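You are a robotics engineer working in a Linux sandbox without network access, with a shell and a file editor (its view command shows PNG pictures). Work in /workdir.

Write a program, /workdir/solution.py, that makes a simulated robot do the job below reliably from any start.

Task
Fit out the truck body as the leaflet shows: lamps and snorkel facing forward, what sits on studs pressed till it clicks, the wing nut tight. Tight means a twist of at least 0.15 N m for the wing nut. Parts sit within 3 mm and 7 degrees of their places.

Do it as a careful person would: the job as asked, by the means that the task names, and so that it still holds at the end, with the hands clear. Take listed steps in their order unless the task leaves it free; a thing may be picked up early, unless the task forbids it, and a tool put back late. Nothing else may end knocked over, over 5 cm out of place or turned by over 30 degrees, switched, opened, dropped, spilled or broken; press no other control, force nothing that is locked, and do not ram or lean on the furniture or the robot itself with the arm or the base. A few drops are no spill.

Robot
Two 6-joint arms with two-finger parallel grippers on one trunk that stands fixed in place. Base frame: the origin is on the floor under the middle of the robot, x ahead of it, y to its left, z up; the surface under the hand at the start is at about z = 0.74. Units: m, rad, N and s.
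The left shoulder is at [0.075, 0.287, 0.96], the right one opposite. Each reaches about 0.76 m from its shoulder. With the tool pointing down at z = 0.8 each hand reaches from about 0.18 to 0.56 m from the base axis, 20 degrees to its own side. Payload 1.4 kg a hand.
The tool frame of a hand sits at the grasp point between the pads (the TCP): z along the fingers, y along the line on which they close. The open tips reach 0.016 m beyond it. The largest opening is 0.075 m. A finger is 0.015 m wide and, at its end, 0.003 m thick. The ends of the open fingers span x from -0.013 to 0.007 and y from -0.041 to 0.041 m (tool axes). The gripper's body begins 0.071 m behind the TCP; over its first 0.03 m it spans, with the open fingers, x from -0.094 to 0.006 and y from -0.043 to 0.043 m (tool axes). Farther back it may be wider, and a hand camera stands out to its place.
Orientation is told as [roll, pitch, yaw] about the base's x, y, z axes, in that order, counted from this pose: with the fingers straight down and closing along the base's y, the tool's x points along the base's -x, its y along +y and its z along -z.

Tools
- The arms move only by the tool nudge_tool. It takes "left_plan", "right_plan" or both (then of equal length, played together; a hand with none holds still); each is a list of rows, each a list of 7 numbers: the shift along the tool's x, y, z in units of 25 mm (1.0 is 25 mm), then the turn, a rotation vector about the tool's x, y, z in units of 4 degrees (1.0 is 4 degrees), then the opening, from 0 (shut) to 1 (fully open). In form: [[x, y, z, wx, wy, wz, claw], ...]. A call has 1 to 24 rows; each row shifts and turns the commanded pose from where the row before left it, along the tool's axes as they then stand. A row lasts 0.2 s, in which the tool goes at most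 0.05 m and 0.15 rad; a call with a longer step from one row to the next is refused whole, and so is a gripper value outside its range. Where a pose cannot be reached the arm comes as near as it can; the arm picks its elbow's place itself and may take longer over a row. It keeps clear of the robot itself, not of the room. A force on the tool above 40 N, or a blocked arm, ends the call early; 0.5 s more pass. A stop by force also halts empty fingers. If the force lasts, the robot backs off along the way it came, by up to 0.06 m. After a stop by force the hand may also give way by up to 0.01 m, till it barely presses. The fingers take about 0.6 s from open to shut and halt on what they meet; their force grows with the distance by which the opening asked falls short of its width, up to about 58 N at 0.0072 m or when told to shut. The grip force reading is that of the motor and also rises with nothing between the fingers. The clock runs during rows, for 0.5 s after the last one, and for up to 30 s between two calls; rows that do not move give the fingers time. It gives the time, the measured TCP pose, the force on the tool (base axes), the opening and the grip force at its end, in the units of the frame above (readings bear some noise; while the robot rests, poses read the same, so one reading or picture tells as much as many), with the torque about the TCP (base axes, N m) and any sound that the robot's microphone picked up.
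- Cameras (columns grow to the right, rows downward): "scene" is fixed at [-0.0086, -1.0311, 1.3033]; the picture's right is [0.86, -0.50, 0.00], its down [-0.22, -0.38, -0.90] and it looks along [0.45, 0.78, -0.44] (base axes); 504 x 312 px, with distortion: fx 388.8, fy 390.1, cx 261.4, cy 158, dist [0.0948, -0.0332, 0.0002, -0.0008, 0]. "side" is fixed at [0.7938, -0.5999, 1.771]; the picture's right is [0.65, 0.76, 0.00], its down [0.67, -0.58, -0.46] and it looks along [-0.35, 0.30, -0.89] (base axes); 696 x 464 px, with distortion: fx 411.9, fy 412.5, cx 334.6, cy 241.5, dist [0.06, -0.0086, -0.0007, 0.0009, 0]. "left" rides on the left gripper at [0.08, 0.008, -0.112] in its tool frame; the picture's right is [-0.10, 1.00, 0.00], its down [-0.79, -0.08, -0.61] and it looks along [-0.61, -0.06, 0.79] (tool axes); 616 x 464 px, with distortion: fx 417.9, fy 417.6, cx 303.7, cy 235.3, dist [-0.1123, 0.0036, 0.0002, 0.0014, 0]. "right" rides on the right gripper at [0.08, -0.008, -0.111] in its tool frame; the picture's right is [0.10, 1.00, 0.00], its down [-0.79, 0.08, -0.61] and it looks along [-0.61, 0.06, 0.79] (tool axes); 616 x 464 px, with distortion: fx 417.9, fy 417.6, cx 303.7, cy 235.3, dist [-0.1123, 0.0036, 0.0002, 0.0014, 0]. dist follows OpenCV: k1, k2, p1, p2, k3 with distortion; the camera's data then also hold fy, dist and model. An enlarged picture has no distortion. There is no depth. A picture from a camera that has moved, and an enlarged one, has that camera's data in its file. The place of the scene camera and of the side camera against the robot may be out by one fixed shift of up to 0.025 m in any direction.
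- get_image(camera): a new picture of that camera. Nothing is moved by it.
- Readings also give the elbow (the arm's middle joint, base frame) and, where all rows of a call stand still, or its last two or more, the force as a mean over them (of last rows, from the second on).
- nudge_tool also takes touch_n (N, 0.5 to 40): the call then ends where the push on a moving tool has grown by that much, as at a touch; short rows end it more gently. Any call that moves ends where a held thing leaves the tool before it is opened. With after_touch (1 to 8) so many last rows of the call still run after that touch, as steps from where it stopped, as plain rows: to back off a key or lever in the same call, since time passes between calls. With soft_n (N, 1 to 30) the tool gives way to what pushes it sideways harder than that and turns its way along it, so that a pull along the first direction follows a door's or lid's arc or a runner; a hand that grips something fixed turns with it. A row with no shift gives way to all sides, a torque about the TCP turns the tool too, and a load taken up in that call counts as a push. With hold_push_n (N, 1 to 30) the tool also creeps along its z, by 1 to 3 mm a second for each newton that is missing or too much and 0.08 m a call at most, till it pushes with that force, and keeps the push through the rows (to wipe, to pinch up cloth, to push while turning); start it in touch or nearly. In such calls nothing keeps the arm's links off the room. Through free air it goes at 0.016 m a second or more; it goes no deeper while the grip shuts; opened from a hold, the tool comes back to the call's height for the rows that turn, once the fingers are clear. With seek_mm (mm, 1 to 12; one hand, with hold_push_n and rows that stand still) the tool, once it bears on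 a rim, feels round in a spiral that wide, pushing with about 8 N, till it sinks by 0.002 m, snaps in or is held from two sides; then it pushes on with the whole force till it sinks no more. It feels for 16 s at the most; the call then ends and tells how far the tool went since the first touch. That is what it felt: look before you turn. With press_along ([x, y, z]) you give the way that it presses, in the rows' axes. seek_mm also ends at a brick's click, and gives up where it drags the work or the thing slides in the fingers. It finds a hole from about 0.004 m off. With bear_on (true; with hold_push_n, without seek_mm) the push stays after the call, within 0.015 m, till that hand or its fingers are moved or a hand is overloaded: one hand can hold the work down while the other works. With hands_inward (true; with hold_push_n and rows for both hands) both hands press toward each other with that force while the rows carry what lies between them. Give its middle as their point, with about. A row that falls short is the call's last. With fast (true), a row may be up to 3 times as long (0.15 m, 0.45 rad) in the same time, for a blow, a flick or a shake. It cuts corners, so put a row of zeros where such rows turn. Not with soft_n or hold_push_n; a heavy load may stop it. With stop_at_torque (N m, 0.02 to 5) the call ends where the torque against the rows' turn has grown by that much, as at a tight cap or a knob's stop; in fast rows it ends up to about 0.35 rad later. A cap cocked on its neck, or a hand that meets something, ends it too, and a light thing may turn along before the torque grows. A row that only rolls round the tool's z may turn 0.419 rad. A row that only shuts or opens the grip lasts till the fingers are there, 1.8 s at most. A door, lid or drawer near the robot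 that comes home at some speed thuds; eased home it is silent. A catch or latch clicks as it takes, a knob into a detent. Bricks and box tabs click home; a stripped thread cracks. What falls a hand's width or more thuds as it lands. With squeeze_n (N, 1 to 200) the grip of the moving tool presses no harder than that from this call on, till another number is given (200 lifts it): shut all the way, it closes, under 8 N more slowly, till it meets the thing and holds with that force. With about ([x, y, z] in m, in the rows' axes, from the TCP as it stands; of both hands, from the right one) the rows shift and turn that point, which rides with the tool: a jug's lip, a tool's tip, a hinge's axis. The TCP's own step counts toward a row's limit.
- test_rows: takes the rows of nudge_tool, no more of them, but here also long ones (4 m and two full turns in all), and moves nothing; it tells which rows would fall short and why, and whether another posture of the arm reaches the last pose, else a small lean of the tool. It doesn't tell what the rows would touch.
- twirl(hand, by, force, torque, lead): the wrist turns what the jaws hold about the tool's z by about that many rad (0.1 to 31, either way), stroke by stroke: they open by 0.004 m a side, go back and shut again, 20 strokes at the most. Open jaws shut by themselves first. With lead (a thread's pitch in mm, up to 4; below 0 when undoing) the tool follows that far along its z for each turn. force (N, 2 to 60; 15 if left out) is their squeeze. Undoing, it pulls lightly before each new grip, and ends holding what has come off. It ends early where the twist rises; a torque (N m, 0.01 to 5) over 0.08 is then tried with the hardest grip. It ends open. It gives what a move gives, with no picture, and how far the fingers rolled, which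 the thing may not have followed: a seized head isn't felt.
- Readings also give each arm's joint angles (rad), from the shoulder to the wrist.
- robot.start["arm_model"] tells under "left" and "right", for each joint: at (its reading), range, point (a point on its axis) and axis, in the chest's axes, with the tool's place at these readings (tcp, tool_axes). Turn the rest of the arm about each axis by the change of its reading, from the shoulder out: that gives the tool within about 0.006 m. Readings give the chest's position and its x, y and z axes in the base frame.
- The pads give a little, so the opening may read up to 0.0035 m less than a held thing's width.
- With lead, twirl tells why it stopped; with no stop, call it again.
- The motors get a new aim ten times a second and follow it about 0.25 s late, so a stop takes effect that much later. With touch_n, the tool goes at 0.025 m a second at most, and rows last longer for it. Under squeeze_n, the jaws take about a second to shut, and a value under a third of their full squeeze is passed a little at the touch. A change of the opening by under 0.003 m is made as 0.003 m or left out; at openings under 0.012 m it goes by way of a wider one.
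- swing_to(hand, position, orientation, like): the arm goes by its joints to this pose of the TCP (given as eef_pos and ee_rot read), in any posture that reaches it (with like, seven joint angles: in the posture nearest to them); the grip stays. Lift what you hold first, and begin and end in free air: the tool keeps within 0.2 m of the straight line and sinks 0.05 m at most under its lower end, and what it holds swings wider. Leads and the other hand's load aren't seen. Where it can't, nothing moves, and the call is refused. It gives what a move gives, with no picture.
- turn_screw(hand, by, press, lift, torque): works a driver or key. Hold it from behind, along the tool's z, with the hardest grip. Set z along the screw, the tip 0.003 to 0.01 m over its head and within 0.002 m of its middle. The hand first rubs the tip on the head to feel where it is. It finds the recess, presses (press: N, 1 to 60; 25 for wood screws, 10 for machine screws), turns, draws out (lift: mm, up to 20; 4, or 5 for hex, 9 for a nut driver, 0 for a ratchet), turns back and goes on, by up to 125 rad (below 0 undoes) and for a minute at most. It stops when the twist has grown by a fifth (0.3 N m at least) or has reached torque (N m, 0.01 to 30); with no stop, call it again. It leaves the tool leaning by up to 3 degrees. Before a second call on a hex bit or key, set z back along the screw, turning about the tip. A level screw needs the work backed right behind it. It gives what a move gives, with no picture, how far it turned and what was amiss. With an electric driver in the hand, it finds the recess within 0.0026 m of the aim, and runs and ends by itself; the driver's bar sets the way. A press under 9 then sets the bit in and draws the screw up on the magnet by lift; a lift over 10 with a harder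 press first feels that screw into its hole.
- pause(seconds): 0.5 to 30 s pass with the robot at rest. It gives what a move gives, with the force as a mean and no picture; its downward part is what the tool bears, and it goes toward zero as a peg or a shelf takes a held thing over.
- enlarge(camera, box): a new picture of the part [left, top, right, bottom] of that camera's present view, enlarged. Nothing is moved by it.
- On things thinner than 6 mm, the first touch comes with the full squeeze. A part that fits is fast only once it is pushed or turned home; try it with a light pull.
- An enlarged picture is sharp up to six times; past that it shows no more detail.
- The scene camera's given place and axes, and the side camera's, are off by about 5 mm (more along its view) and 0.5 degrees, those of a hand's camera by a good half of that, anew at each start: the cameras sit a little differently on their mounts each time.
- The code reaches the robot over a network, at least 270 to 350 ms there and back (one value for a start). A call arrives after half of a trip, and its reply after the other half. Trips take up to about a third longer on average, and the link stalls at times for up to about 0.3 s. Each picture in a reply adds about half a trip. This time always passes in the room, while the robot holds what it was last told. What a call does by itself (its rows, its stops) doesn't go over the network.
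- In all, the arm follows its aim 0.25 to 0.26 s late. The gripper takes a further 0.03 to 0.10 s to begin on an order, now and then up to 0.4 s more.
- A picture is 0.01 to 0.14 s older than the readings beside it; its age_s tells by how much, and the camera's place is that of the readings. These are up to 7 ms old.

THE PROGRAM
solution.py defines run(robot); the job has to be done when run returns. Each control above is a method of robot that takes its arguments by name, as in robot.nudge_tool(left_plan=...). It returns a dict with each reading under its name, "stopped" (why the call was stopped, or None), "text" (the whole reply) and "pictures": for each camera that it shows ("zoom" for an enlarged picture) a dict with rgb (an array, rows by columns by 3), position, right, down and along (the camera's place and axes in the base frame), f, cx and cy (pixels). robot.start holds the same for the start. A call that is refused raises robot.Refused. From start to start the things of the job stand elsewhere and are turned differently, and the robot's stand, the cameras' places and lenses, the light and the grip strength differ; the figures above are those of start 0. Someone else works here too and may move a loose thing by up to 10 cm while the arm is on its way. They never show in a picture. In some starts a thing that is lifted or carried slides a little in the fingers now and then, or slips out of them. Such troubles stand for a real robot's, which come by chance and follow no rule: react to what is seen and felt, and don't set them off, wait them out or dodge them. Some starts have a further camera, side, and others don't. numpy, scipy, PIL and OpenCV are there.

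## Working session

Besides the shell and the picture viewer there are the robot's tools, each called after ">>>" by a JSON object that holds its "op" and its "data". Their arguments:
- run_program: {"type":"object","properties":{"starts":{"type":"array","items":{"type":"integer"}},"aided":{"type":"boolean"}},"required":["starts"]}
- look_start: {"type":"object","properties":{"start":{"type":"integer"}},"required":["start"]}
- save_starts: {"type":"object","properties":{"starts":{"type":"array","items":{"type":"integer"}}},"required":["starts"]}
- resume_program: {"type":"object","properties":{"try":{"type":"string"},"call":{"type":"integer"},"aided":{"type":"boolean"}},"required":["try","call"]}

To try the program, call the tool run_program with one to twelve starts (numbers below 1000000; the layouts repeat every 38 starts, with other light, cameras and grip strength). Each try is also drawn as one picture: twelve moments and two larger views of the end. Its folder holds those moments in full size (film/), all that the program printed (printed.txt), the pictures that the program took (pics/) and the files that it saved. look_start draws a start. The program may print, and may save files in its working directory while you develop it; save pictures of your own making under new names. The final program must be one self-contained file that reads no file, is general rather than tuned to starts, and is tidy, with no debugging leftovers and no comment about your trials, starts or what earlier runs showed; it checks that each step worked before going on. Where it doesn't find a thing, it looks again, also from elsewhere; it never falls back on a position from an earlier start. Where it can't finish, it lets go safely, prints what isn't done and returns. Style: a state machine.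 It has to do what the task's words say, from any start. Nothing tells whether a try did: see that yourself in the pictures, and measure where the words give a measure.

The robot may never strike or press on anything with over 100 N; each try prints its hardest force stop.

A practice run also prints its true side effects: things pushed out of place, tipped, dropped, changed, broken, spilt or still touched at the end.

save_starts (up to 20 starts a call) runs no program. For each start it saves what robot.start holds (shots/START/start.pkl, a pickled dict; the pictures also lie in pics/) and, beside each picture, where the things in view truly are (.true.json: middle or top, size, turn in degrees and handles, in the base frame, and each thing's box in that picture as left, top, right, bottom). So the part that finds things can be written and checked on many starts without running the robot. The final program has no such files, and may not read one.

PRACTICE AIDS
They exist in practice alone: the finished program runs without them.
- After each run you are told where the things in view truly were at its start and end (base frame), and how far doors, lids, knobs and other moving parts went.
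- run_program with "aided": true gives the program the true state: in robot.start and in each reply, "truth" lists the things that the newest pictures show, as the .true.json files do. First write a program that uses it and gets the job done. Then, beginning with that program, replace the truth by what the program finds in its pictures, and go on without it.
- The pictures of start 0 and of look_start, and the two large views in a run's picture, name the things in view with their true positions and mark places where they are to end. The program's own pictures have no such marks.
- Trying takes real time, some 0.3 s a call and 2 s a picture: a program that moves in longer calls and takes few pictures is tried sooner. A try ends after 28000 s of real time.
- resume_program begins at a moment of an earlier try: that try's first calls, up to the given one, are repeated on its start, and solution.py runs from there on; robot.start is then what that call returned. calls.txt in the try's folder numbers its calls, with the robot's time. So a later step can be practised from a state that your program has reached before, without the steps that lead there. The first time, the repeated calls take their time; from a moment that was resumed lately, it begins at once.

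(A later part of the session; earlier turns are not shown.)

```bash
cd /workdir && wc -l src/*.py dev/*.py && cat build.py && ls runs
```

```text
   187 src/a_geometry.py
   206 src/b_shapes.py
   375 src/c_vision.py
   160 src/d_arm.py
   103 src/e_parts.py
   263 src/f_world.py
   213 src/g_motion.py
   280 src/h_survey.py
    57 src/i_plan.py
    85 src/j_hands.py
   131 dev/ba.py
    14 dev/chk.py
    11 dev/data.py
   110 dev/devlog.py
    14 dev/e5.py
    37 dev/e6.py
    18 dev/e7.py
    32 dev/errfit.py
    19 dev/exp1.py
    30 dev/exp2.py
    29 dev/exp3.py
    20 dev/exp4.py
    32 dev/fixedcal.py
    60 dev/init0.py
    40 dev/k0.py
    16 dev/lib.py
     9 dev/mk_fingers.py
    27 dev/reach.py
     7 dev/run_ba.py
     9 dev/sh.py
     5 dev/show.py
    50 dev/survey.py
    19 dev/survey2.py
    24 dev/survey3.py
    30 dev/survey4.py
    15 dev/t1.py
    15 dev/t2.py
    25 dev/t3.py
    16 dev/t4.py
    18 dev/t5.py
    14 dev/t6.py
    19 dev/t7.py
    19 dev/tri.py
    21 dev/util.py
  2884 total
"""python build.py [harness.py] [checkpoint.z]: dev build;  python build.py final : stripped build"""
import sys,glob,base64
text=''.join(open(f).read() for f in sorted(glob.glob('/workdir/src/*.py')))
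if sys.argv[1:]==['final']: text=''.join(l for l in text.splitlines(True) if not l.rstrip().endswith('# dev'))
else:
    text+=open('/workdir/dev/devlog.py').read()+''.join('\n\n'+open('/workdir/dev/'+f).read() for f in sys.argv[1:] if f.endswith('.py'))
    text+=''.join('\nRESUME = %r\n'%base64.b64encode(open(f,'rb').read()) for f in sys.argv[1:] if f.endswith('.z'))
compile(text,'solution.py','exec');open('/workdir/solution.py','w').write(text);print(len(text.splitlines()),'lines')
003_start0
004_start5
005_start0
006_start0
007_start1
007_start13
007_start21
008_start0
009_start0
010_start0
010_start7
011_start2
012_start0
012_start5
013_start0
014_start0
015_start0
016_start0
016_start6
017_start1
017_start14
017_start26
017_start34
018_start14
019_start14
020_start14
021_start14
```

```bash
cd /workdir && cat src/a_geometry.py src/b_shapes.py
```

```text
"""Fits out a model truck body as its leaflet shows, with two arms that are guided by their hand cameras."""
import collections
import dataclasses
import functools
import itertools

import cv2
import numpy as np
from scipy import ndimage
from scipy.linalg import block_diag
from scipy.sparse.csgraph import dijkstra
from scipy.spatial import ConvexHull
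from scipy.spatial.distance import cdist
from scipy.spatial.transform import Rotation

MM = 1e-3
DEG = np.pi / 180
TABLE_Z = 0.74
X, Y, Z = np.eye(3)
inv = np.linalg.inv
norm = np.linalg.norm


# ---------------------------------------------------------------- poses

def rot_x(a):
    c, s = np.cos(a), np.sin(a)
    return np.array([[1, 0, 0], [0, c, -s], [0, s, c]])


def rot_y(a):
    c, s = np.cos(a), np.sin(a)
    return np.array([[c, 0, s], [0, 1, 0], [-s, 0, c]])


def rot_z(a):
    c, s = np.cos(a), np.sin(a)
    return np.array([[c, -s, 0], [s, c, 0], [0, 0, 1]])


def rot_of(vector):
    return cv2.Rodrigues(np.array(vector, float))[0]


def vector_of(rotation):
    return Rotation.from_matrix(rotation).as_rotvec()


def pose(rotation=np.eye(3), position=(0, 0, 0)):
    matrix = np.eye(4)
    matrix[:3, :3], matrix[:3, 3] = rotation, position
    return matrix


def shift(offset):
    return pose(position=offset)


def pose_of(step):
    """The pose of a six-vector: a shift and a rotation vector."""
    return pose(rot_of(step[3:]), step[:3])


def step_of(matrix):
    return np.r_[matrix[:3, 3], vector_of(matrix[:3, :3])]


def carry(matrix, points):
    return np.asarray(points) @ matrix[:3, :3].T + matrix[:3, 3]


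def unit(vector):
    return vector / (norm(vector, axis=-1, keepdims=True) + 1e-12)


def skew(v):
    return np.array([[0, -v[2], v[1]], [v[2], 0, -v[0]], [-v[1], v[0], 0]])


def adjoint(matrix):
    """Takes a small step in the axes of a pose to the same step in the axes of its parent."""
    rotation = matrix[:3, :3]
    return np.block([[rotation, skew(matrix[:3, 3]) @ rotation], [np.zeros((3, 3)), rotation]])


def gap(a, b):
    """Distance and angle between two poses."""
    step = step_of(inv(a) @ b)
    return norm(step[:3]), norm(step[3:])


# ---------------------------------------------------------------- convex solids (corner points in mm)

def box(xs, ys, zs):
    return np.array(list(itertools.product(xs, ys, zs)), float)


def rounded(corners, radius):
    """A body with eight corners whose edges are rounded off."""
    outward = np.sign(corners - corners.mean(0))
    arcs = unit(box((0, 1), (0, 1), (0, 1))[1:])
    return (corners[:, None] + radius * outward[:, None] * (arcs - 1)).reshape(-1, 3)


def prism(outline, axis, ends):
    return np.array([np.insert(np.array(point, float), axis, end) for point in outline for end in ends])


def lathe(profile, axis=2, at=(0, 0, 0), sides=24):
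    """A body of revolution from (radius, height) pairs."""
    angles = (np.arange(sides) + 0.5) * 2 * np.pi / sides
    grow = 2 / (1 + np.cos(np.pi / sides))
    rings = [prism(grow * radius * np.c_[np.cos(angles), np.sin(angles)], axis, (height,)) for radius, height in profile]
    return np.vstack(rings) + at


def disc(radius, ends, axis=2, at=(0, 0, 0), sides=24):
    return lathe([(radius, end) for end in ends], axis, at, sides)


def rod(start, end, radius):
    start, end = np.array(start, float), np.array(end, float)
    along = unit(end - start)
    across = unit(np.cross(along, (0.8, 0.59, 0.1)))
    return disc(radius, (0, norm(end - start)), sides=10) @ np.array([across, np.cross(along, across), along]) + start


def hoop(half, top, foot, bend, radius, axis, at):
    """The rods of an upright hoop that spans the given axis."""
    side = [(half, foot)] + [(half - bend + bend * np.cos(a), top - bend + bend * np.sin(a))
                             for a in np.linspace(0, np.pi / 2, 4)]
    path = [np.eye(3)[axis] * u + Z * v + at for u, v in side + [(-u, v) for u, v in side[::-1]]]
    return [rod(a, b, radius) for a, b in zip(path, path[1:])]


class Hull:
    """A convex solid: its planes and its edges."""

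    def __init__(self, corners):
        self.corners = corners * MM
        hull = ConvexHull(self.corners)
        self.planes = np.unique(hull.equations.round(7), axis=0)
        self.middle = (self.corners.min(0) + self.corners.max(0)) / 2
        self.radius = norm(self.corners - self.middle, axis=1).max()
        normals = hull.equations[:, :3]
        edges = [(*np.delete(hull.simplices[face], k), face, other)
                 for face, others in enumerate(hull.neighbors) for k, other in enumerate(others)
                 if other > face and normals[face] @ normals[other] < 0.9999]
        edges = np.array(edges)
        self.ends, self.sides = edges[:, :2], normals[edges[:, 2:]]


class Shape:
    """A thing's look: convex pieces, each (corners, paint, edges). Edges is 'all', 'outline' or 'none'."""

    def __init__(self, pieces):
        self.hulls = [Hull(piece[0]) for piece in pieces]
        self.paints = [piece[1] for piece in pieces]
        self.middles = np.array([hull.middle for hull in self.hulls])
        self.radii = np.array([hull.radius for hull in self.hulls])
        self.corners = np.vstack([hull.corners for hull in self.hulls])
        self.middle = (self.corners.min(0) + self.corners.max(0)) / 2
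        self.radius = norm(self.corners - self.middle, axis=1).max()
        first = np.cumsum([0] + [len(hull.corners) for hull in self.hulls])
        shown = [k for k, piece in enumerate(pieces) if piece[2] != 'none'] or [0]
        self.ends = np.vstack([self.hulls[k].ends + first[k] for k in shown])
        self.sides = np.vstack([self.hulls[k].sides for k in shown])
        self.piece = np.concatenate([np.full(len(self.hulls[k].ends), k) for k in shown])
        creased = np.array([piece[2] == 'all' for piece in pieces])[self.piece]
        self.crease = creased & ((self.sides[:, 0] * self.sides[:, 1]).sum(1) < 0.75)

    def cast(self, eye, rays):
        """For unit rays from one point: distance, piece and face normal of the first hit."""
        depth, piece, normal = np.full(len(rays), np.inf), np.full(len(rays), -1), np.zeros((len(rays), 3))
        offsets = self.middles - eye
        along = offsets @ rays.T
        near = ((offsets ** 2).sum(1)[:, None] - along ** 2 < self.radii[:, None] ** 2) & (along > -self.radii[:, None])
        for k in np.flatnonzero(near.any(1)):
            which, planes = np.flatnonzero(near[k]), self.hulls[k].planes
            slope = rays[which] @ planes[:, :3].T + 1e-12
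            reach = -(planes[:, :3] @ eye + planes[:, 3]) / slope
            entries = np.where(slope < 0, reach, -np.inf)
            face = entries.argmax(1)
            entry = entries[np.arange(len(which)), face]
            hit = (entry > 0) & (entry < np.where(slope > 0, reach, np.inf).min(1)) & (entry < depth[which])
            depth[which[hit]], piece[which[hit]], normal[which[hit]] = entry[hit], k, planes[face[hit], :3]
        return depth, piece, normal


# ---------------------------------------------------------------- the things (mm; x forward, z up, origin under the middle)

SIDES = (1, -1)


def stud(x, y, z, square=False):
    half, shank, top, tip = 2.1, 4.3, 5.8, 1.5
    if square:
        corners = np.vstack([box((-half, half), (-half, half), (0, shank)), box((-tip, tip), (-tip, tip), (top,))])
    else:
        corners = lathe([(half, 0), (half, shank), (tip, top)], sides=12)
    return corners + (x, y, z), 'steel', 'outline'


def pane(corners, thickness, paint='glass'):
    return np.vstack([corners, np.array(corners) - thickness]), paint, 'outline'


def truck_cab():
    back, front, half, belt = -83.2, 74.2, 94.8, 86.6
    roof_back, roof_front, roof_half, roof = -78.4, 41.8, 80.5, 148.6
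    cab = np.vstack([box((back, front), (-half, half), (belt - 5,)), box((roof_back, roof_front), (-roof_half, roof_half), (roof,))])
    pieces = [(rounded(cab, 3.3), 'tan', 'outline')]
    for low, high, inward in (((72.8, 82.6, 91.7), (45.8, 72.4, 140.7), X), ((-82.5, 66.6, 105.0), (-80.0, 59.8, 138.7), -X)):
        pieces.append(pane([np.multiply(corner, (1, side, 1)) for corner in (low, high) for side in SIDES], inward))
    low_y, low_z, high_y, high_z = 91.4, 95.2, 82.3, 138.6
    for (a, b), (c, d) in (((-74.2, -21.6), (-69.9, -22.1)), ((-14.0, 62.7), (-13.9, 36.8))):
        for side in SIDES:
            pieces.append(pane(np.vstack([box((a, b), (side * low_y,), (low_z,)), box((c, d), (side * high_y,), (high_z,))]), side * Y))
    for x, y in ((23.1, 48.0), (-61.2, 58.0)):
        pieces += [stud(x, side * y, roof) for side in SIDES]
    return pieces


def truck_front():
    half, nose, hood, bumper = 94.9, 204.8, 85.9, 35.3
    pieces = [(rounded(box((-82, nose), (-half, half), (58, hood)), 1.0), 'tan', 'outline'),
              (rounded(box((192, nose), (-half, half), (14.5, 80)), 5), 'tan', 'outline'),
              (box((-94, 82), (-half, half), (4, 70)), 'tan', 'none'),
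              (box((-215, 195), (-62, 62), (0, 58)), 'black', 'none'),
              (rounded(box((200, 241.6), (-89.7, 89.5), (21.2, bumper)), 2.2), 'bumper', 'outline'),
              (box((nose - 1, 206.8), (-49.7, 49.5), (53.8, 78.8)), 'grille', 'outline'),
              stud(95.7, -79.8, hood, True)]
    stud_x = 226.1
    for side in SIDES:
        pieces += [(disc(10.4, (nose - 1, 207.7), 0, (0, side * 67.9, 68.2)), 'steel', 'outline'),
                   stud(stud_x, side * 62.0, bumper), stud(stud_x, side * 14.0, bumper)]
        pieces += [(box((x - 6.7, x + 6.7), (side * 94, side * 96.7), (72.6, 75.2)), 'black', 'outline') for x in (-65.0, -2.9)]
        for x in (138.0, -152.0):
            arch = [(x + way * u, side * 94.5, v) for way in SIDES for u, v in ((56.4, 10), (39.2, 51.0), (33.5, 56.6))]
            pieces += [(rod(arch[a], arch[b], 2.4), 'black', 'outline') for a, b in ((0, 1), (2, 5), (3, 4))]
            pieces += [(prism([(x + way * 58, 10), (x + way * 40, 58), (x + way * 68, 58), (x + way * 68, 10)], 1,
                              (side * 90, side * half)), 'tan', 'none') for way in SIDES]
    return pieces


def truck_bed():
    half, tail, front, floor, top, wall = 94.9, -231.9, -84.2, 62.7, 87.1, 4.9
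    pieces = [(box((tail + 2, front), (2 - half, half - 2), (floor - 4, floor)), 'slate', 'none'),
              (rounded(box((tail, tail + wall), (-half, half), (12.7, top)), 2.1), 'tan', 'outline'),
              (box((front - 2.0, front + 2), (-half + 2, half - 2), (58, top - 2)), 'tan', 'none'),
              (rounded(box((-244.1, -225), (-87.9, 87.9), (17.5, 33.0)), 3.9), 'bumper', 'outline')]
    for side in SIDES:
        pieces += [(rounded(box((tail, front), (side * (half - wall), side * half), (58, top)), 1.7), 'tan', 'outline'),
                   (box((-232.7, tail + 1), (side * 76.2, side * 90.1), (56.9, 78.2)), 'red', 'outline'),
                   stud(-113.0, -49.9 + side * 14.0, floor)]
    post = (-157.0, 38.3, 0)
    pieces += [(disc(2.8, (floor, 92), at=post, sides=12), 'iron', 'outline'), (disc(2.5, (92, 104.6), at=post, sides=12), 'steel', 'outline')]
    x, y, deep, wide, rim, pitch, thick = -198.0, -52.1, 8.7, 17.8, 76.5, 11.0, 2.6
    far = pitch + deep + thick
    pieces += [(box((x + a, x + b), (y - wide - thick, y + wide + thick), (floor, rim)), 'black', 'all')
               for a, b in ((-far, thick - far), (deep - pitch, pitch - deep), (far - thick, far))]
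    pieces += [(box((x - far, x + far), (y + side * wide, y + side * (wide + thick)), (floor, rim)), 'black', 'all') for side in SIDES]
    return pieces + [(disc(10.5, (floor, 76.6), at=(-158.0, -52.0, 0)), 'black', 'all')]


def truck():
    return truck_cab() + truck_front() + truck_bed()


def slab(length, width, low, high):
    return box((-length / 2, length / 2), (-width / 2, width / 2), (low, high))


def rack():
    deck, middle = 11.4, -10.1
    pieces = [(slab(136.0, 155.7, 0, deck), 'black', 'outline')]
    for side in SIDES:
        pieces += [(corners, 'black', 'outline') for corners in hoop(50.8, 27.9, deck, 8.6, 2.7, 0, (-12.0, side * 77.1, 0))]
        pieces += [stud(60.3, side * y, deck, True) for y in (19.1, 57.3)]
        pieces += [stud(middle + way * 29.0, side * 47.2, deck) for way in SIDES] + [stud(-10.1 + side * 16.0, 0, deck)]
    return pieces


def lamp():
    middle, rim = (0, 0, 18.6), 10.0
    return [(slab(13.7, 13.4, 0, 9.7), 'black', 'outline'),
            (lathe([(5.0, -7), (8.4, -3), (rim, 1.1), (rim, 5.1)], 0, middle), 'black', 'outline'),
            (disc(8.8, (6, 7.0), 0, middle), 'yellow', 'outline')]


def board():
    top = 7.6
    return [(slab(99.6, 27.7, 0, top), 'orange', 'all')] + \
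           [(disc(2.9, (top - -0.1, top + 1 / 20), at=(side * 29.0, 0, 0), sides=12), 'hole', 'outline') for side in SIDES]


def pallet():
    return [(slab(64, 80, 0, 4), 'wood', 'outline')] + [(slab(7, 80, 4, 12) + (side * 16, 0, 0), 'wood', 'outline') for side in SIDES]


def latches(spacing, reach, low, high):
    return [(slab(6, 1, low, high) + (way * spacing, side * (reach - 1 / 2), 0), 'steel', 'outline') for way in SIDES for side in SIDES]


def case():
    return [(rounded(slab(56.5, 34.5, 0, 28.0), 1.1), 'green', 'outline')] + latches(14.0, 18.1, 15.2, 23.9)


def snorkel():
    back, front, low, top, half = -5.7, 9.3, 56.8, 70.2, 5.2
    head = prism([(back, low), (front, low), (front, top), (-1.0, top), (back, 65.3)], 1, (-half, half))
    return [(slab(19.4, 17.3, 0, 10.5), 'black', 'outline'), (disc(5.7, (9, 58), sides=16), 'black', 'outline'),
            (head, 'black', 'outline'), (box((7, front + 4 / 5), (-5, 5), (58, 69)), 'grille', 'none')]


def winch():
    plate, inner, outer = 8.2, 10.9, 22.9
    return [(slab(21.6, 46.0, 0, plate), 'grey', 'all'), (disc(8.9, (-inner, inner), 1, (0, 0, 17.0)), 'steel', 'outline')] + \
           [(rounded(slab(20.0, outer - inner, plate - 1, 26.9) + (0, side * (inner + outer) / 2, 0), 3.0), 'red', 'outline')
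            for side in SIDES]


def bull_bar():
    half, rung = 62.0, 42.0
    return [(corners, 'steel', 'outline') for corners in hoop(half, 72.8, 9, 16.1, 4, 1, (0, 0, 0))] + \
           [(rod((0, -half, rung), (0, half, rung), 5 / 2), 'steel', 'outline')] + \
           [(slab(22.2, 14.0, 0, 10.0) + (0, side * half, 0), 'steel', 'all') for side in SIDES]


def can(paint):
    body = np.vstack([slab(15.4, 33.5, 0, 37.1), slab(14.5, 25.7, 30, 40.1)])
    return [(body, paint, 'outline'), (disc(3.9, (41.5, 44.7), sides=16), 'black', 'outline'), (slab(2, 26, 40, 45), paint, 'none')]


def cooler():
    seam = 27.9
    return [(rounded(slab(34.2, 49.9, 0, seam + 1), 0.2), 'teal', 'outline'), (rounded(slab(34.8, 50.8, seam, 36.3), 2.2), 'white', 'outline')]


def extinguisher():
    radius = 6.8
    return [(lathe([(radius, 0), (radius, 33.5), (5.9, 36.2), (2.1, 39.5)]), 'red', 'outline'),
            (disc(radius + 1 / 10, (16.2, 26.9)), 'white', 'outline'), (disc(2, (39, 44), sides=8), 'steel', 'none'),
            (disc(4.1, (44.0, 45.9), sides=16), 'black', 'outline')]


def ring(inner, outer, ends, count=12):
    """The sectors of a thick-walled tube."""
    angles = np.linspace(0, 2 * np.pi / count, 3)
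    outline = np.vstack([outer * np.c_[np.cos(angles), np.sin(angles)], inner * np.c_[np.cos(angles), np.sin(angles)][::2]])
    return [prism(outline, 2, ends) @ rot_z(k * angles[-1]) for k in range(count)]


def tyre():
    top, tread, rim, hub, web = 34.0, 45.5, 25.3, 7.6, 13
    return [(corners, 'black', 'outline') for corners in ring(rim, tread, (0, top), 16)] + \
           [(corners, 'white', 'outline') for corners in ring(23, rim, (web, top), 16)] + \
           [(disc(rim, (0, web)), 'white', 'none'), (disc(hub, (web, top)), 'white', 'outline'),
            (disc(3.1, (top, top + 1 / 5), sides=16), 'hub', 'outline')]


def wing_nut():
    wing = [(5, 1.9), (15.3, 7.8), (16.0, 13.0), (15.5, 17.1), (13.4, 18.6), (9.5, 18.1), (5, 10.9)]
    thick = 1.3
    return [(disc(6.6, (0, 10.5)), 'brass', 'outline')] + \
           [(prism([(side * u, v) for u, v in wing], 0, (-thick, thick)), 'brass', 'outline') for side in SIDES]


def leaflet():
    return [(prism([(0, 0), (2, 0), (151, 259), (149, 260)], 1, (-212, 212)), 'white', 'outline'),
            (prism([(6, 0), (180, 0), (130, 215)], 1, (-190, 190)), 'white', 'none')]


def finger():
    """The finger on the tool's +y side, when shut."""
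    base, knee, tip, front = -59.9, -8.1, 16.1, 5.6
    back_knee, back_tip = -25.0, -6.1
    ribs = [((front, 2.8, tip - 1), (back_tip, 2.2, tip)), ((front, 6.4, knee), (back_knee, 5.0, knee)),
            ((front, 15.9, -32.2), (-38.8, 8.0, -30.6)), ((front, 26.6, base), (-64.0, 17.3, base))]
    pieces = [(np.array([(x, y * outer, z) for x, y, z in lower + upper for outer in (0, 1)]), 'finger', 'outline')
              for lower, upper in zip(ribs, ribs[1:])]
    return pieces + [(box((-94, front), (0, 21), (-71.0, base)), 'finger', 'none')]


def palm():
    return [(box((-80, -8), (-48, 48), (-92, -78)), 'finger', 'none'), (box((-80, 5), (-45, 45), (-80, -68)), 'finger', 'none'),
            (disc(29, (-200, -90), at=(-44, 0, 0), sides=12), 'finger', 'none')]


def stand():
    """The robot's own table, mast and shoulders."""
    return [(box((-90, 165), (-437, 437), (700, 865)), 'black', 'none'), (disc(45, (860, 1500), at=(-10, 0, 0), sides=8), 'black', 'none')] + \
           [(disc(55, (860, 1010), at=(65, side * 300, 0), sides=8), 'black', 'none') for side in SIDES]
```

```bash
cd /workdir && cat src/d_arm.py src/e_parts.py
```

```text
# ---------------------------------------------------------------- the arms (all functions take stacks of postures or poses)

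HANDS = ('left', 'right')
SHOULDERS = {'left': np.array([0.06, 0.3, 0.96]), 'right': np.array([0.06, -0.3, 0.96])}
OFFSET, UPPER_ARM, FOREARM, BEND, WRIST = 0.02, 0.264, 0.25224, 0.2402, 0.074
TOOL = np.array([0.0442, 0, 0.166])
DOWN = np.diag([-1.0, 1, -1])
LOWEST = np.array([-1.9, -1.536, 0.5, -1.536, 0.035, -2.059])
HIGHEST = np.array([1.9, 2.059, 3.054, 1.536, 3.107, 2.059])
STIFFNESS = np.array([80.0, 80, 80, 10, 10, 10])
OPEN = 0.075


def turns(axis, angles):
    matrices = np.zeros(np.shape(angles) + (3, 3))
    a, b = (axis + 1) % 3, (axis + 2) % 3
    matrices[..., axis, axis] = 1
    matrices[..., a, a] = matrices[..., b, b] = np.cos(angles)
    matrices[..., b, a], matrices[..., a, b] = np.sin(angles), -np.sin(angles)
    return matrices


def poses(rotations, positions):
    matrices = np.zeros(np.broadcast_shapes(np.shape(rotations)[:-2], np.shape(positions)[:-1]) + (4, 4))
    matrices[..., :3, :3], matrices[..., :3, 3], matrices[..., 3, 3] = rotations, positions, 1
    return matrices


def chain(hand, q):
    """A point on each joint's axis, the axes, and the tool's pose."""
    base = turns(2, q[..., 0])
    links = [base @ turns(1, angle) for angle in (q[..., 1], q[..., 1] + q[..., 2] - BEND, q[..., 1:4].sum(-1))]
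    points = [SHOULDERS[hand] + OFFSET * base[..., 0]]
    for link, length in zip(links, (UPPER_ARM, FOREARM, WRIST)):
        points.append(points[-1] + length * link[..., 2])
    tool = links[2] @ turns(0, q[..., 4] - np.pi / 2) @ turns(2, q[..., 5])
    points = [points[0] - OFFSET * base[..., 0]] + points + points[-1:]
    axes = [base[..., 2], base[..., 1], base[..., 1], base[..., 1], links[2][..., 0], tool[..., 2]]
    return np.stack(points, -2), np.stack(axes, -2), poses(tool, points[-1] + tool @ TOOL)


def forward(hand, q):
    return chain(hand, np.asarray(q, float))[2]


def jacobian(hand, q):
    """The tool's step in its own axes for a turn of each joint."""
    points, axes, tool = chain(hand, q)
    return np.hstack([np.cross(axes, tool[:3, 3] - points) @ tool[:3, :3], axes @ tool[:3, :3]]).T


def backward(hand, tool):
    """The posture for a tool pose, and how far its joints are from their limits (below 0: out of reach)."""
    wrist = tool[..., :3, 3] - tool[..., :3, :3] @ TOOL - SHOULDERS[hand]
    swivel = np.arctan2(wrist[..., 1], wrist[..., 0])
    local = turns(2, -swivel) @ tool[..., :3, :3]
    sway = np.arccos(local[..., 1, 2].clip(-1, 1))
    pitch = (np.arctan2(local[..., 0, 2], local[..., 2, 2]) + 1) % (2 * np.pi) - 1
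    roll = np.arctan2(local[..., 1, 0], local[..., 1, 1])
    out = np.hypot(wrist[..., 0], wrist[..., 1]) - OFFSET - WRIST * np.sin(pitch)
    up = wrist[..., 2] - WRIST * np.cos(pitch)
    cosine = (out ** 2 + up ** 2 - UPPER_ARM ** 2 - FOREARM ** 2) / (2 * UPPER_ARM * FOREARM)
    elbow = np.arccos(cosine.clip(-1, 1))
    lean = np.arctan2(out, up) - np.arctan2(FOREARM * np.sin(elbow), UPPER_ARM + FOREARM * np.cos(elbow))
    q = np.stack([swivel, lean, elbow + BEND, pitch - lean - elbow - BEND, sway, roll], -1)
    return q, slack(q)


def slack(q):
    return np.minimum(q - LOWEST, HIGHEST - q).min(-1)


def read_pose(reply, hand):
    return pose(Rotation.from_euler('xyz', reply[hand + '_ee_rot']).as_matrix() @ DOWN, reply[hand + '_eef_pos'])


# ---------------------------------------------------------------- keeping clear

def finger_balls():
    """Points all over the finger on the tool's +y side."""
    ribs = np.array([(16, -6.2, 2.9, 2.4), (-8, -25, 6.6, 5.2), (-32, -41, 16, 9), (-52, -64, 24, 14), (-62, -94, 26, 16)]).T
    heights = np.array([16, 12, 8, 3, -2, -8, -16, -24, -32, -42, -52, -62, -74])
    backs, thick, thin = (np.interp(-heights, -ribs[0], row) for row in ribs[1:])
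    return MM * np.array([(5.8 + share * (back - 5.8), outer * (a + share * (b - a)), z, 0)
                          for z, back, a, b in zip(heights, backs, thick, thin) for share in (0, 0.5, 1) for outer in (0, 1)])


FINGER_BALLS = finger_balls()
PALM_BALLS = MM * np.array([(x, y, -82, 13) for x in (-83, -64, -44, -24, -5) for y in (-36, -12, 12, 36)] +
                           [(-44, 0, z, 32) for z in (-110, -135, -165)] + [(-85, y, -108, 22) for y in (-14, 14)] +
                           [(87, 0, -121, 24), (58, 0, -131, 14), (34, 0, -128, 14), (10, 0, -120, 16)])


def hand_balls(opening):
    fingers = FINGER_BALLS + (0, opening / 2, 0, 0)
    return np.vstack([fingers, fingers * (1, -1, 1, 1), PALM_BALLS])


def link_balls(hand, q):
    """Balls along the arm from the middle of the upper arm to the wrist."""
    points, axes, _ = chain(hand, q)
    spots = [points[..., k, :] + share * (points[..., k + 1, :] - points[..., k, :])
             for k, shares in ((1, (0.6, 0.8, 1)), (2, (0.2, 0.4, 0.6, 0.8, 1)), (3, (0.5, 1))) for share in shares]
    spots = np.stack(spots + [points[..., 4, :] - 0.035 * axes[..., 4, :]], -2)
    return np.concatenate([spots, np.full(spots.shape[:-1] + (1,), 0.042)], -1)


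def placed(tools, balls):
    """Sets of balls that ride on poses."""
    spots = balls[..., :3] @ np.swapaxes(tools[..., :3, :3], -1, -2) + tools[..., None, :3, 3]
    return np.concatenate([spots, np.broadcast_to(balls[..., 3:], spots.shape[:-1] + (1,))], -1)


class Solid(Shape):
    """A shape with a table of distances from its surface, and with points that stand for that surface."""

    def __init__(self, pieces):
        super().__init__(pieces)
        self.step = step = np.clip(self.radius / 100, 0.7 * MM, 2 * MM if len(pieces) > 9 else 6 * MM)
        self.origin = self.corners.min(0) - 5 * step
        size = np.ceil((self.corners.max(0) - self.origin) / step).astype(int) + 6
        near = np.full(size, np.inf, np.float32)
        for hull in self.hulls:
            low, high = (((end - self.origin) / step).astype(int) for end in (hull.corners.min(0), hull.corners.max(0)))
            cell = tuple(slice(a - 3, b + 5) for a, b in zip(low, high))
            x, y, z = (self.origin[k] + step * index.astype(np.float32) for k, index in enumerate(np.ogrid[cell]))
            near[cell] = np.minimum(near[cell], functools.reduce(np.maximum, (a * x + b * y + d + c * z for a, b, c, d in hull.planes)))
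        far = step * ndimage.distance_transform_edt(near > step / 2)
        self.field = np.where(far > 2 * step, far, np.minimum(near, far + step / 2)).astype(np.float32)
        cloud = np.vstack([self.corners, self.origin + step * np.argwhere(np.abs(near) < step / 2)[::7]])
        cloud = cloud[self.distance(cloud) > -step]
        chosen, spread = [], norm(cloud - self.middle, axis=1)
        for _ in range(int(np.clip(self.radius / MM * 1.5, 50, 300))):
            chosen.append(cloud[spread.argmax()])
            spread = np.minimum(spread, norm(cloud - chosen[-1], axis=1))
        self.balls = np.c_[chosen, np.zeros(len(chosen))]

    def distance(self, points):
        index = (points - self.origin) / self.step
        inside = index.clip(0, np.array(self.field.shape) - 1)
        beyond = self.step * norm(index - inside, axis=1)
        value = ndimage.map_coordinates(self.field, inside.T, order=1)
        return np.where(beyond > 0, np.hypot(value, beyond), value)


def clearance(balls, obstacles, floor=TABLE_Z, enough=0.04):
    """For each set of balls, its least distance from the table and from a list of (solid, pose)."""
    least = np.minimum(balls[..., 2] - balls[..., 3] - floor, enough)
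    spots, radii, least = balls[..., :3].reshape(-1, 3), balls[..., 3].ravel(), least.ravel()
    for solid, place in obstacles:
        corners = carry(place, solid.corners)
        reach = enough + radii.max(initial=0)
        low, high = corners.min(0) - reach, corners.max(0) + reach
        near = np.flatnonzero((spots[:, 2] < high[2]) & (spots[:, 1] > low[1]) & (spots[:, 1] < high[1]))
        near = near[(spots[near, 0] > low[0]) & (spots[near, 0] < high[0])]
        if len(near):
            least[near] = np.minimum(least[near], solid.distance(carry(inv(place), spots[near])) - radii[near])
    return least.reshape(balls.shape[:-1]).min(-1)


# ---------------------------------------------------------------- the parts: how each can be held, and where it belongs

@dataclasses.dataclass
class Pinch:
    """Where the fingers can close on a thing (mm, in its own axes)."""
    point: tuple
    axis: np.ndarray
    width: float
    depths: tuple   # how far the fingertips may reach past the point
    cost: float = 0.0


@dataclasses.dataclass
class Grasp:
    pinch: Pinch
    tool: np.ndarray
    width: float
    cost: float

    def sweep(self, wider):
        """Balls for the space that the hand needs to get there with its fingers so much wider than the thing."""
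        balls = hand_balls(min(self.width + wider, OPEN))
        tips = balls[(balls[:, 2] > 0.01) | (balls[:, 3] > 0.02)]
        return placed(self.tool, np.vstack([balls] + [tips - (0, 0, back, 0) for back in (0.006, 0.012, 0.02, 0.03, 0.04)]))


@dataclasses.dataclass
class Kind:
    """What is known of a kind of thing beforehand. Lengths are in mm, in the thing's own axes."""
    pieces: object
    pinches: tuple = ()
    folds: int = 1          # it is the same again after this part of a turn about its z
    pegs: tuple = ((0, 0),)  # where studs, or the walls of a holder, first meet it
    entry: float = 6        # how high over its seat they do so
    clicks: bool = True
    rests: tuple = (np.eye(3),)  # how it can lie on the table
    wobble: float = 0.3     # and by how many degrees it may lean from that

    def solid(self):
        return Solid(self.pieces())

    def twins(self):
        return poses(turns(2, np.arange(self.folds) * 2 * np.pi / self.folds), np.zeros(3))

    def grasps(self):
        """Every way to hold the thing that keeps the hand off the rest of it."""
        found = []
        for pinch in self.pinches:
            start = -Z if abs(pinch.axis[2]) < 0.01 else X
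            for angle, side, depth in itertools.product(np.arange(-180, 180, 7.5) * DEG, SIDES, pinch.depths):
                along, across = rot_of(pinch.axis * angle) @ start, side * pinch.axis
                tool = pose(np.c_[np.cross(across, along), across, along], MM * (pinch.point + along * (depth - 16)))
                found.append(Grasp(pinch, tool, pinch.width * MM, pinch.cost + 1 - depth / max(pinch.depths)))
        free = clearance(np.array([grasp.sweep(5 * MM) for grasp in found]), [(self.solid, np.eye(4))], -1) > 0.3 * MM
        return [grasp for grasp, good in zip(found, free) if good]

    def tools(self):
        return np.array([grasp.tool for grasp in self.grasps])

    def sweeps(self):
        return np.array([grasp.sweep(6 * MM) for grasp in self.grasps], np.float32)


def can_kind(paint):
    return Kind(lambda: can(paint), (Pinch((0, 0, 31), Y, 33.5, (8, 5)), Pinch((0, 0, 33), X, 15.4, (8, 5))), 2, ((0, 17), (0, -17)), 14, False)


UPRIGHT = np.eye(3)
KINDS = {
    'truck': Kind(truck), 'pallet': Kind(pallet, folds=2), 'leaflet': Kind(leaflet), 'stand': Kind(stand),
    'rack': Kind(rack, [Pinch((x, side * 77.1, 27.9), Y, 5.4, (12, 8), abs(x) / 40) for x in (-25, 0, 22) for side in SIDES],
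                 pegs=((42, 48), (42, -48), (-42, 58), (-42, -58))),
    'lamp': Kind(lamp, [Pinch((2.5, 0, 18.6), rot_x(a * DEG) @ Y, 20, (7, 5, 3), abs(a) / 40) for a in (0, 15, -15, 30, -30)],
                 rests=(rot_y(-90 * DEG), UPRIGHT)),
    'board': Kind(board, (Pinch((0, 0, 5), Y, 28, (3.5, 2, 0.5)),), 2, ((29, 0), (-29, 0))),
    'case': Kind(case, (Pinch((0, 0, 21), Y, 35, (10, 6)), Pinch((0, 0, 21), X, 57, (10, 6))), 2, ((16, 0), (-16, 0))),
    'snorkel': Kind(snorkel, [Pinch((0, 0, z), axis, 11.4, (7, 4), cost) for z, cost in ((22, 0), (42, 0.2)) for axis in (X, Y)] +
                    [Pinch((0, 0, 63), Y, 10.4, (10, 6), 0.2)], rests=(rot_x(93 * DEG), rot_x(-93 * DEG), UPRIGHT), wobble=1),
    'winch': Kind(winch, (Pinch((0, 0, 18), Y, 46, (9, 5)), Pinch((0, 0, 17), X, 18, (7, 5), 0.3)), 2, ((0, 14), (0, -14)),
                  rests=(rot_y(93 * DEG), UPRIGHT), wobble=1),
    'bull bar': Kind(bull_bar, [Pinch((0, 0, 72), X, 8, (10, 6))] + [Pinch((0, side * 62, 28), Y, 8, (6, 3), 1) for side in SIDES],
                     2, ((0, 62), (0, -62)), rests=(rot_y(96 * DEG), UPRIGHT)),
    'water can': can_kind('blue'), 'fuel can': can_kind('red'),
    'cooler': Kind(cooler, (Pinch((0, 0, 28), Y, 50.5, (10, 6)), Pinch((0, 0, 28), X, 35, (10, 6))), 2, ((0, 14), (0, -14))),
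    'extinguisher': Kind(extinguisher, (Pinch((0, 0, 28), Y, 13.6, (8, 5)),), 24, entry=14, clicks=False),
    'tyre': Kind(tyre, (Pinch((0, 0, 29), Y, 15.2, (6, 4), 0.5), Pinch((0, 34.5, 27), Y, 23.5, (7, 4))), 24, entry=42, clicks=False),
    'nut': Kind(wing_nut, (Pinch((0, 0, 14), Y, 32, (6, 4, 2)),), 2, entry=8, clicks=False, rests=(rot_y(95 * DEG), UPRIGHT), wobble=8),
}

# in the leaflet's order: the kind, what it goes on, and where (mm)
JOB = [('rack', 'truck', (-19.0, 0, 148.6))] + [('lamp', 'rack', (60.3, y, 11.4)) for y in (57.3, 19.1, -19.1, -57.3)] + \
      [('board', 'rack', (-10.1, y, 11.4)) for y in (47.2, -47.2)] + \
      [('case', 'rack', (-10.1, 0, 11.4)), ('snorkel', 'truck', (95.7, -79.8, 85.9)), ('winch', 'truck', (226.1, 0, 35.3)),
       ('bull bar', 'truck', (226.1, 0, 35.3)), ('water can', 'truck', (-187.0, -52.1, 62.7)), ('fuel can', 'truck', (-209.0, -52.1, 62.7)),
       ('cooler', 'truck', (-113.0, -49.9, 62.7)), ('extinguisher', 'truck', (-158.0, -52.0, 62.7)),
       ('tyre', 'truck', (-157.0, 38.3, 62.7)), ('nut', 'truck', (-157.0, 38.3, 96.7))]
```

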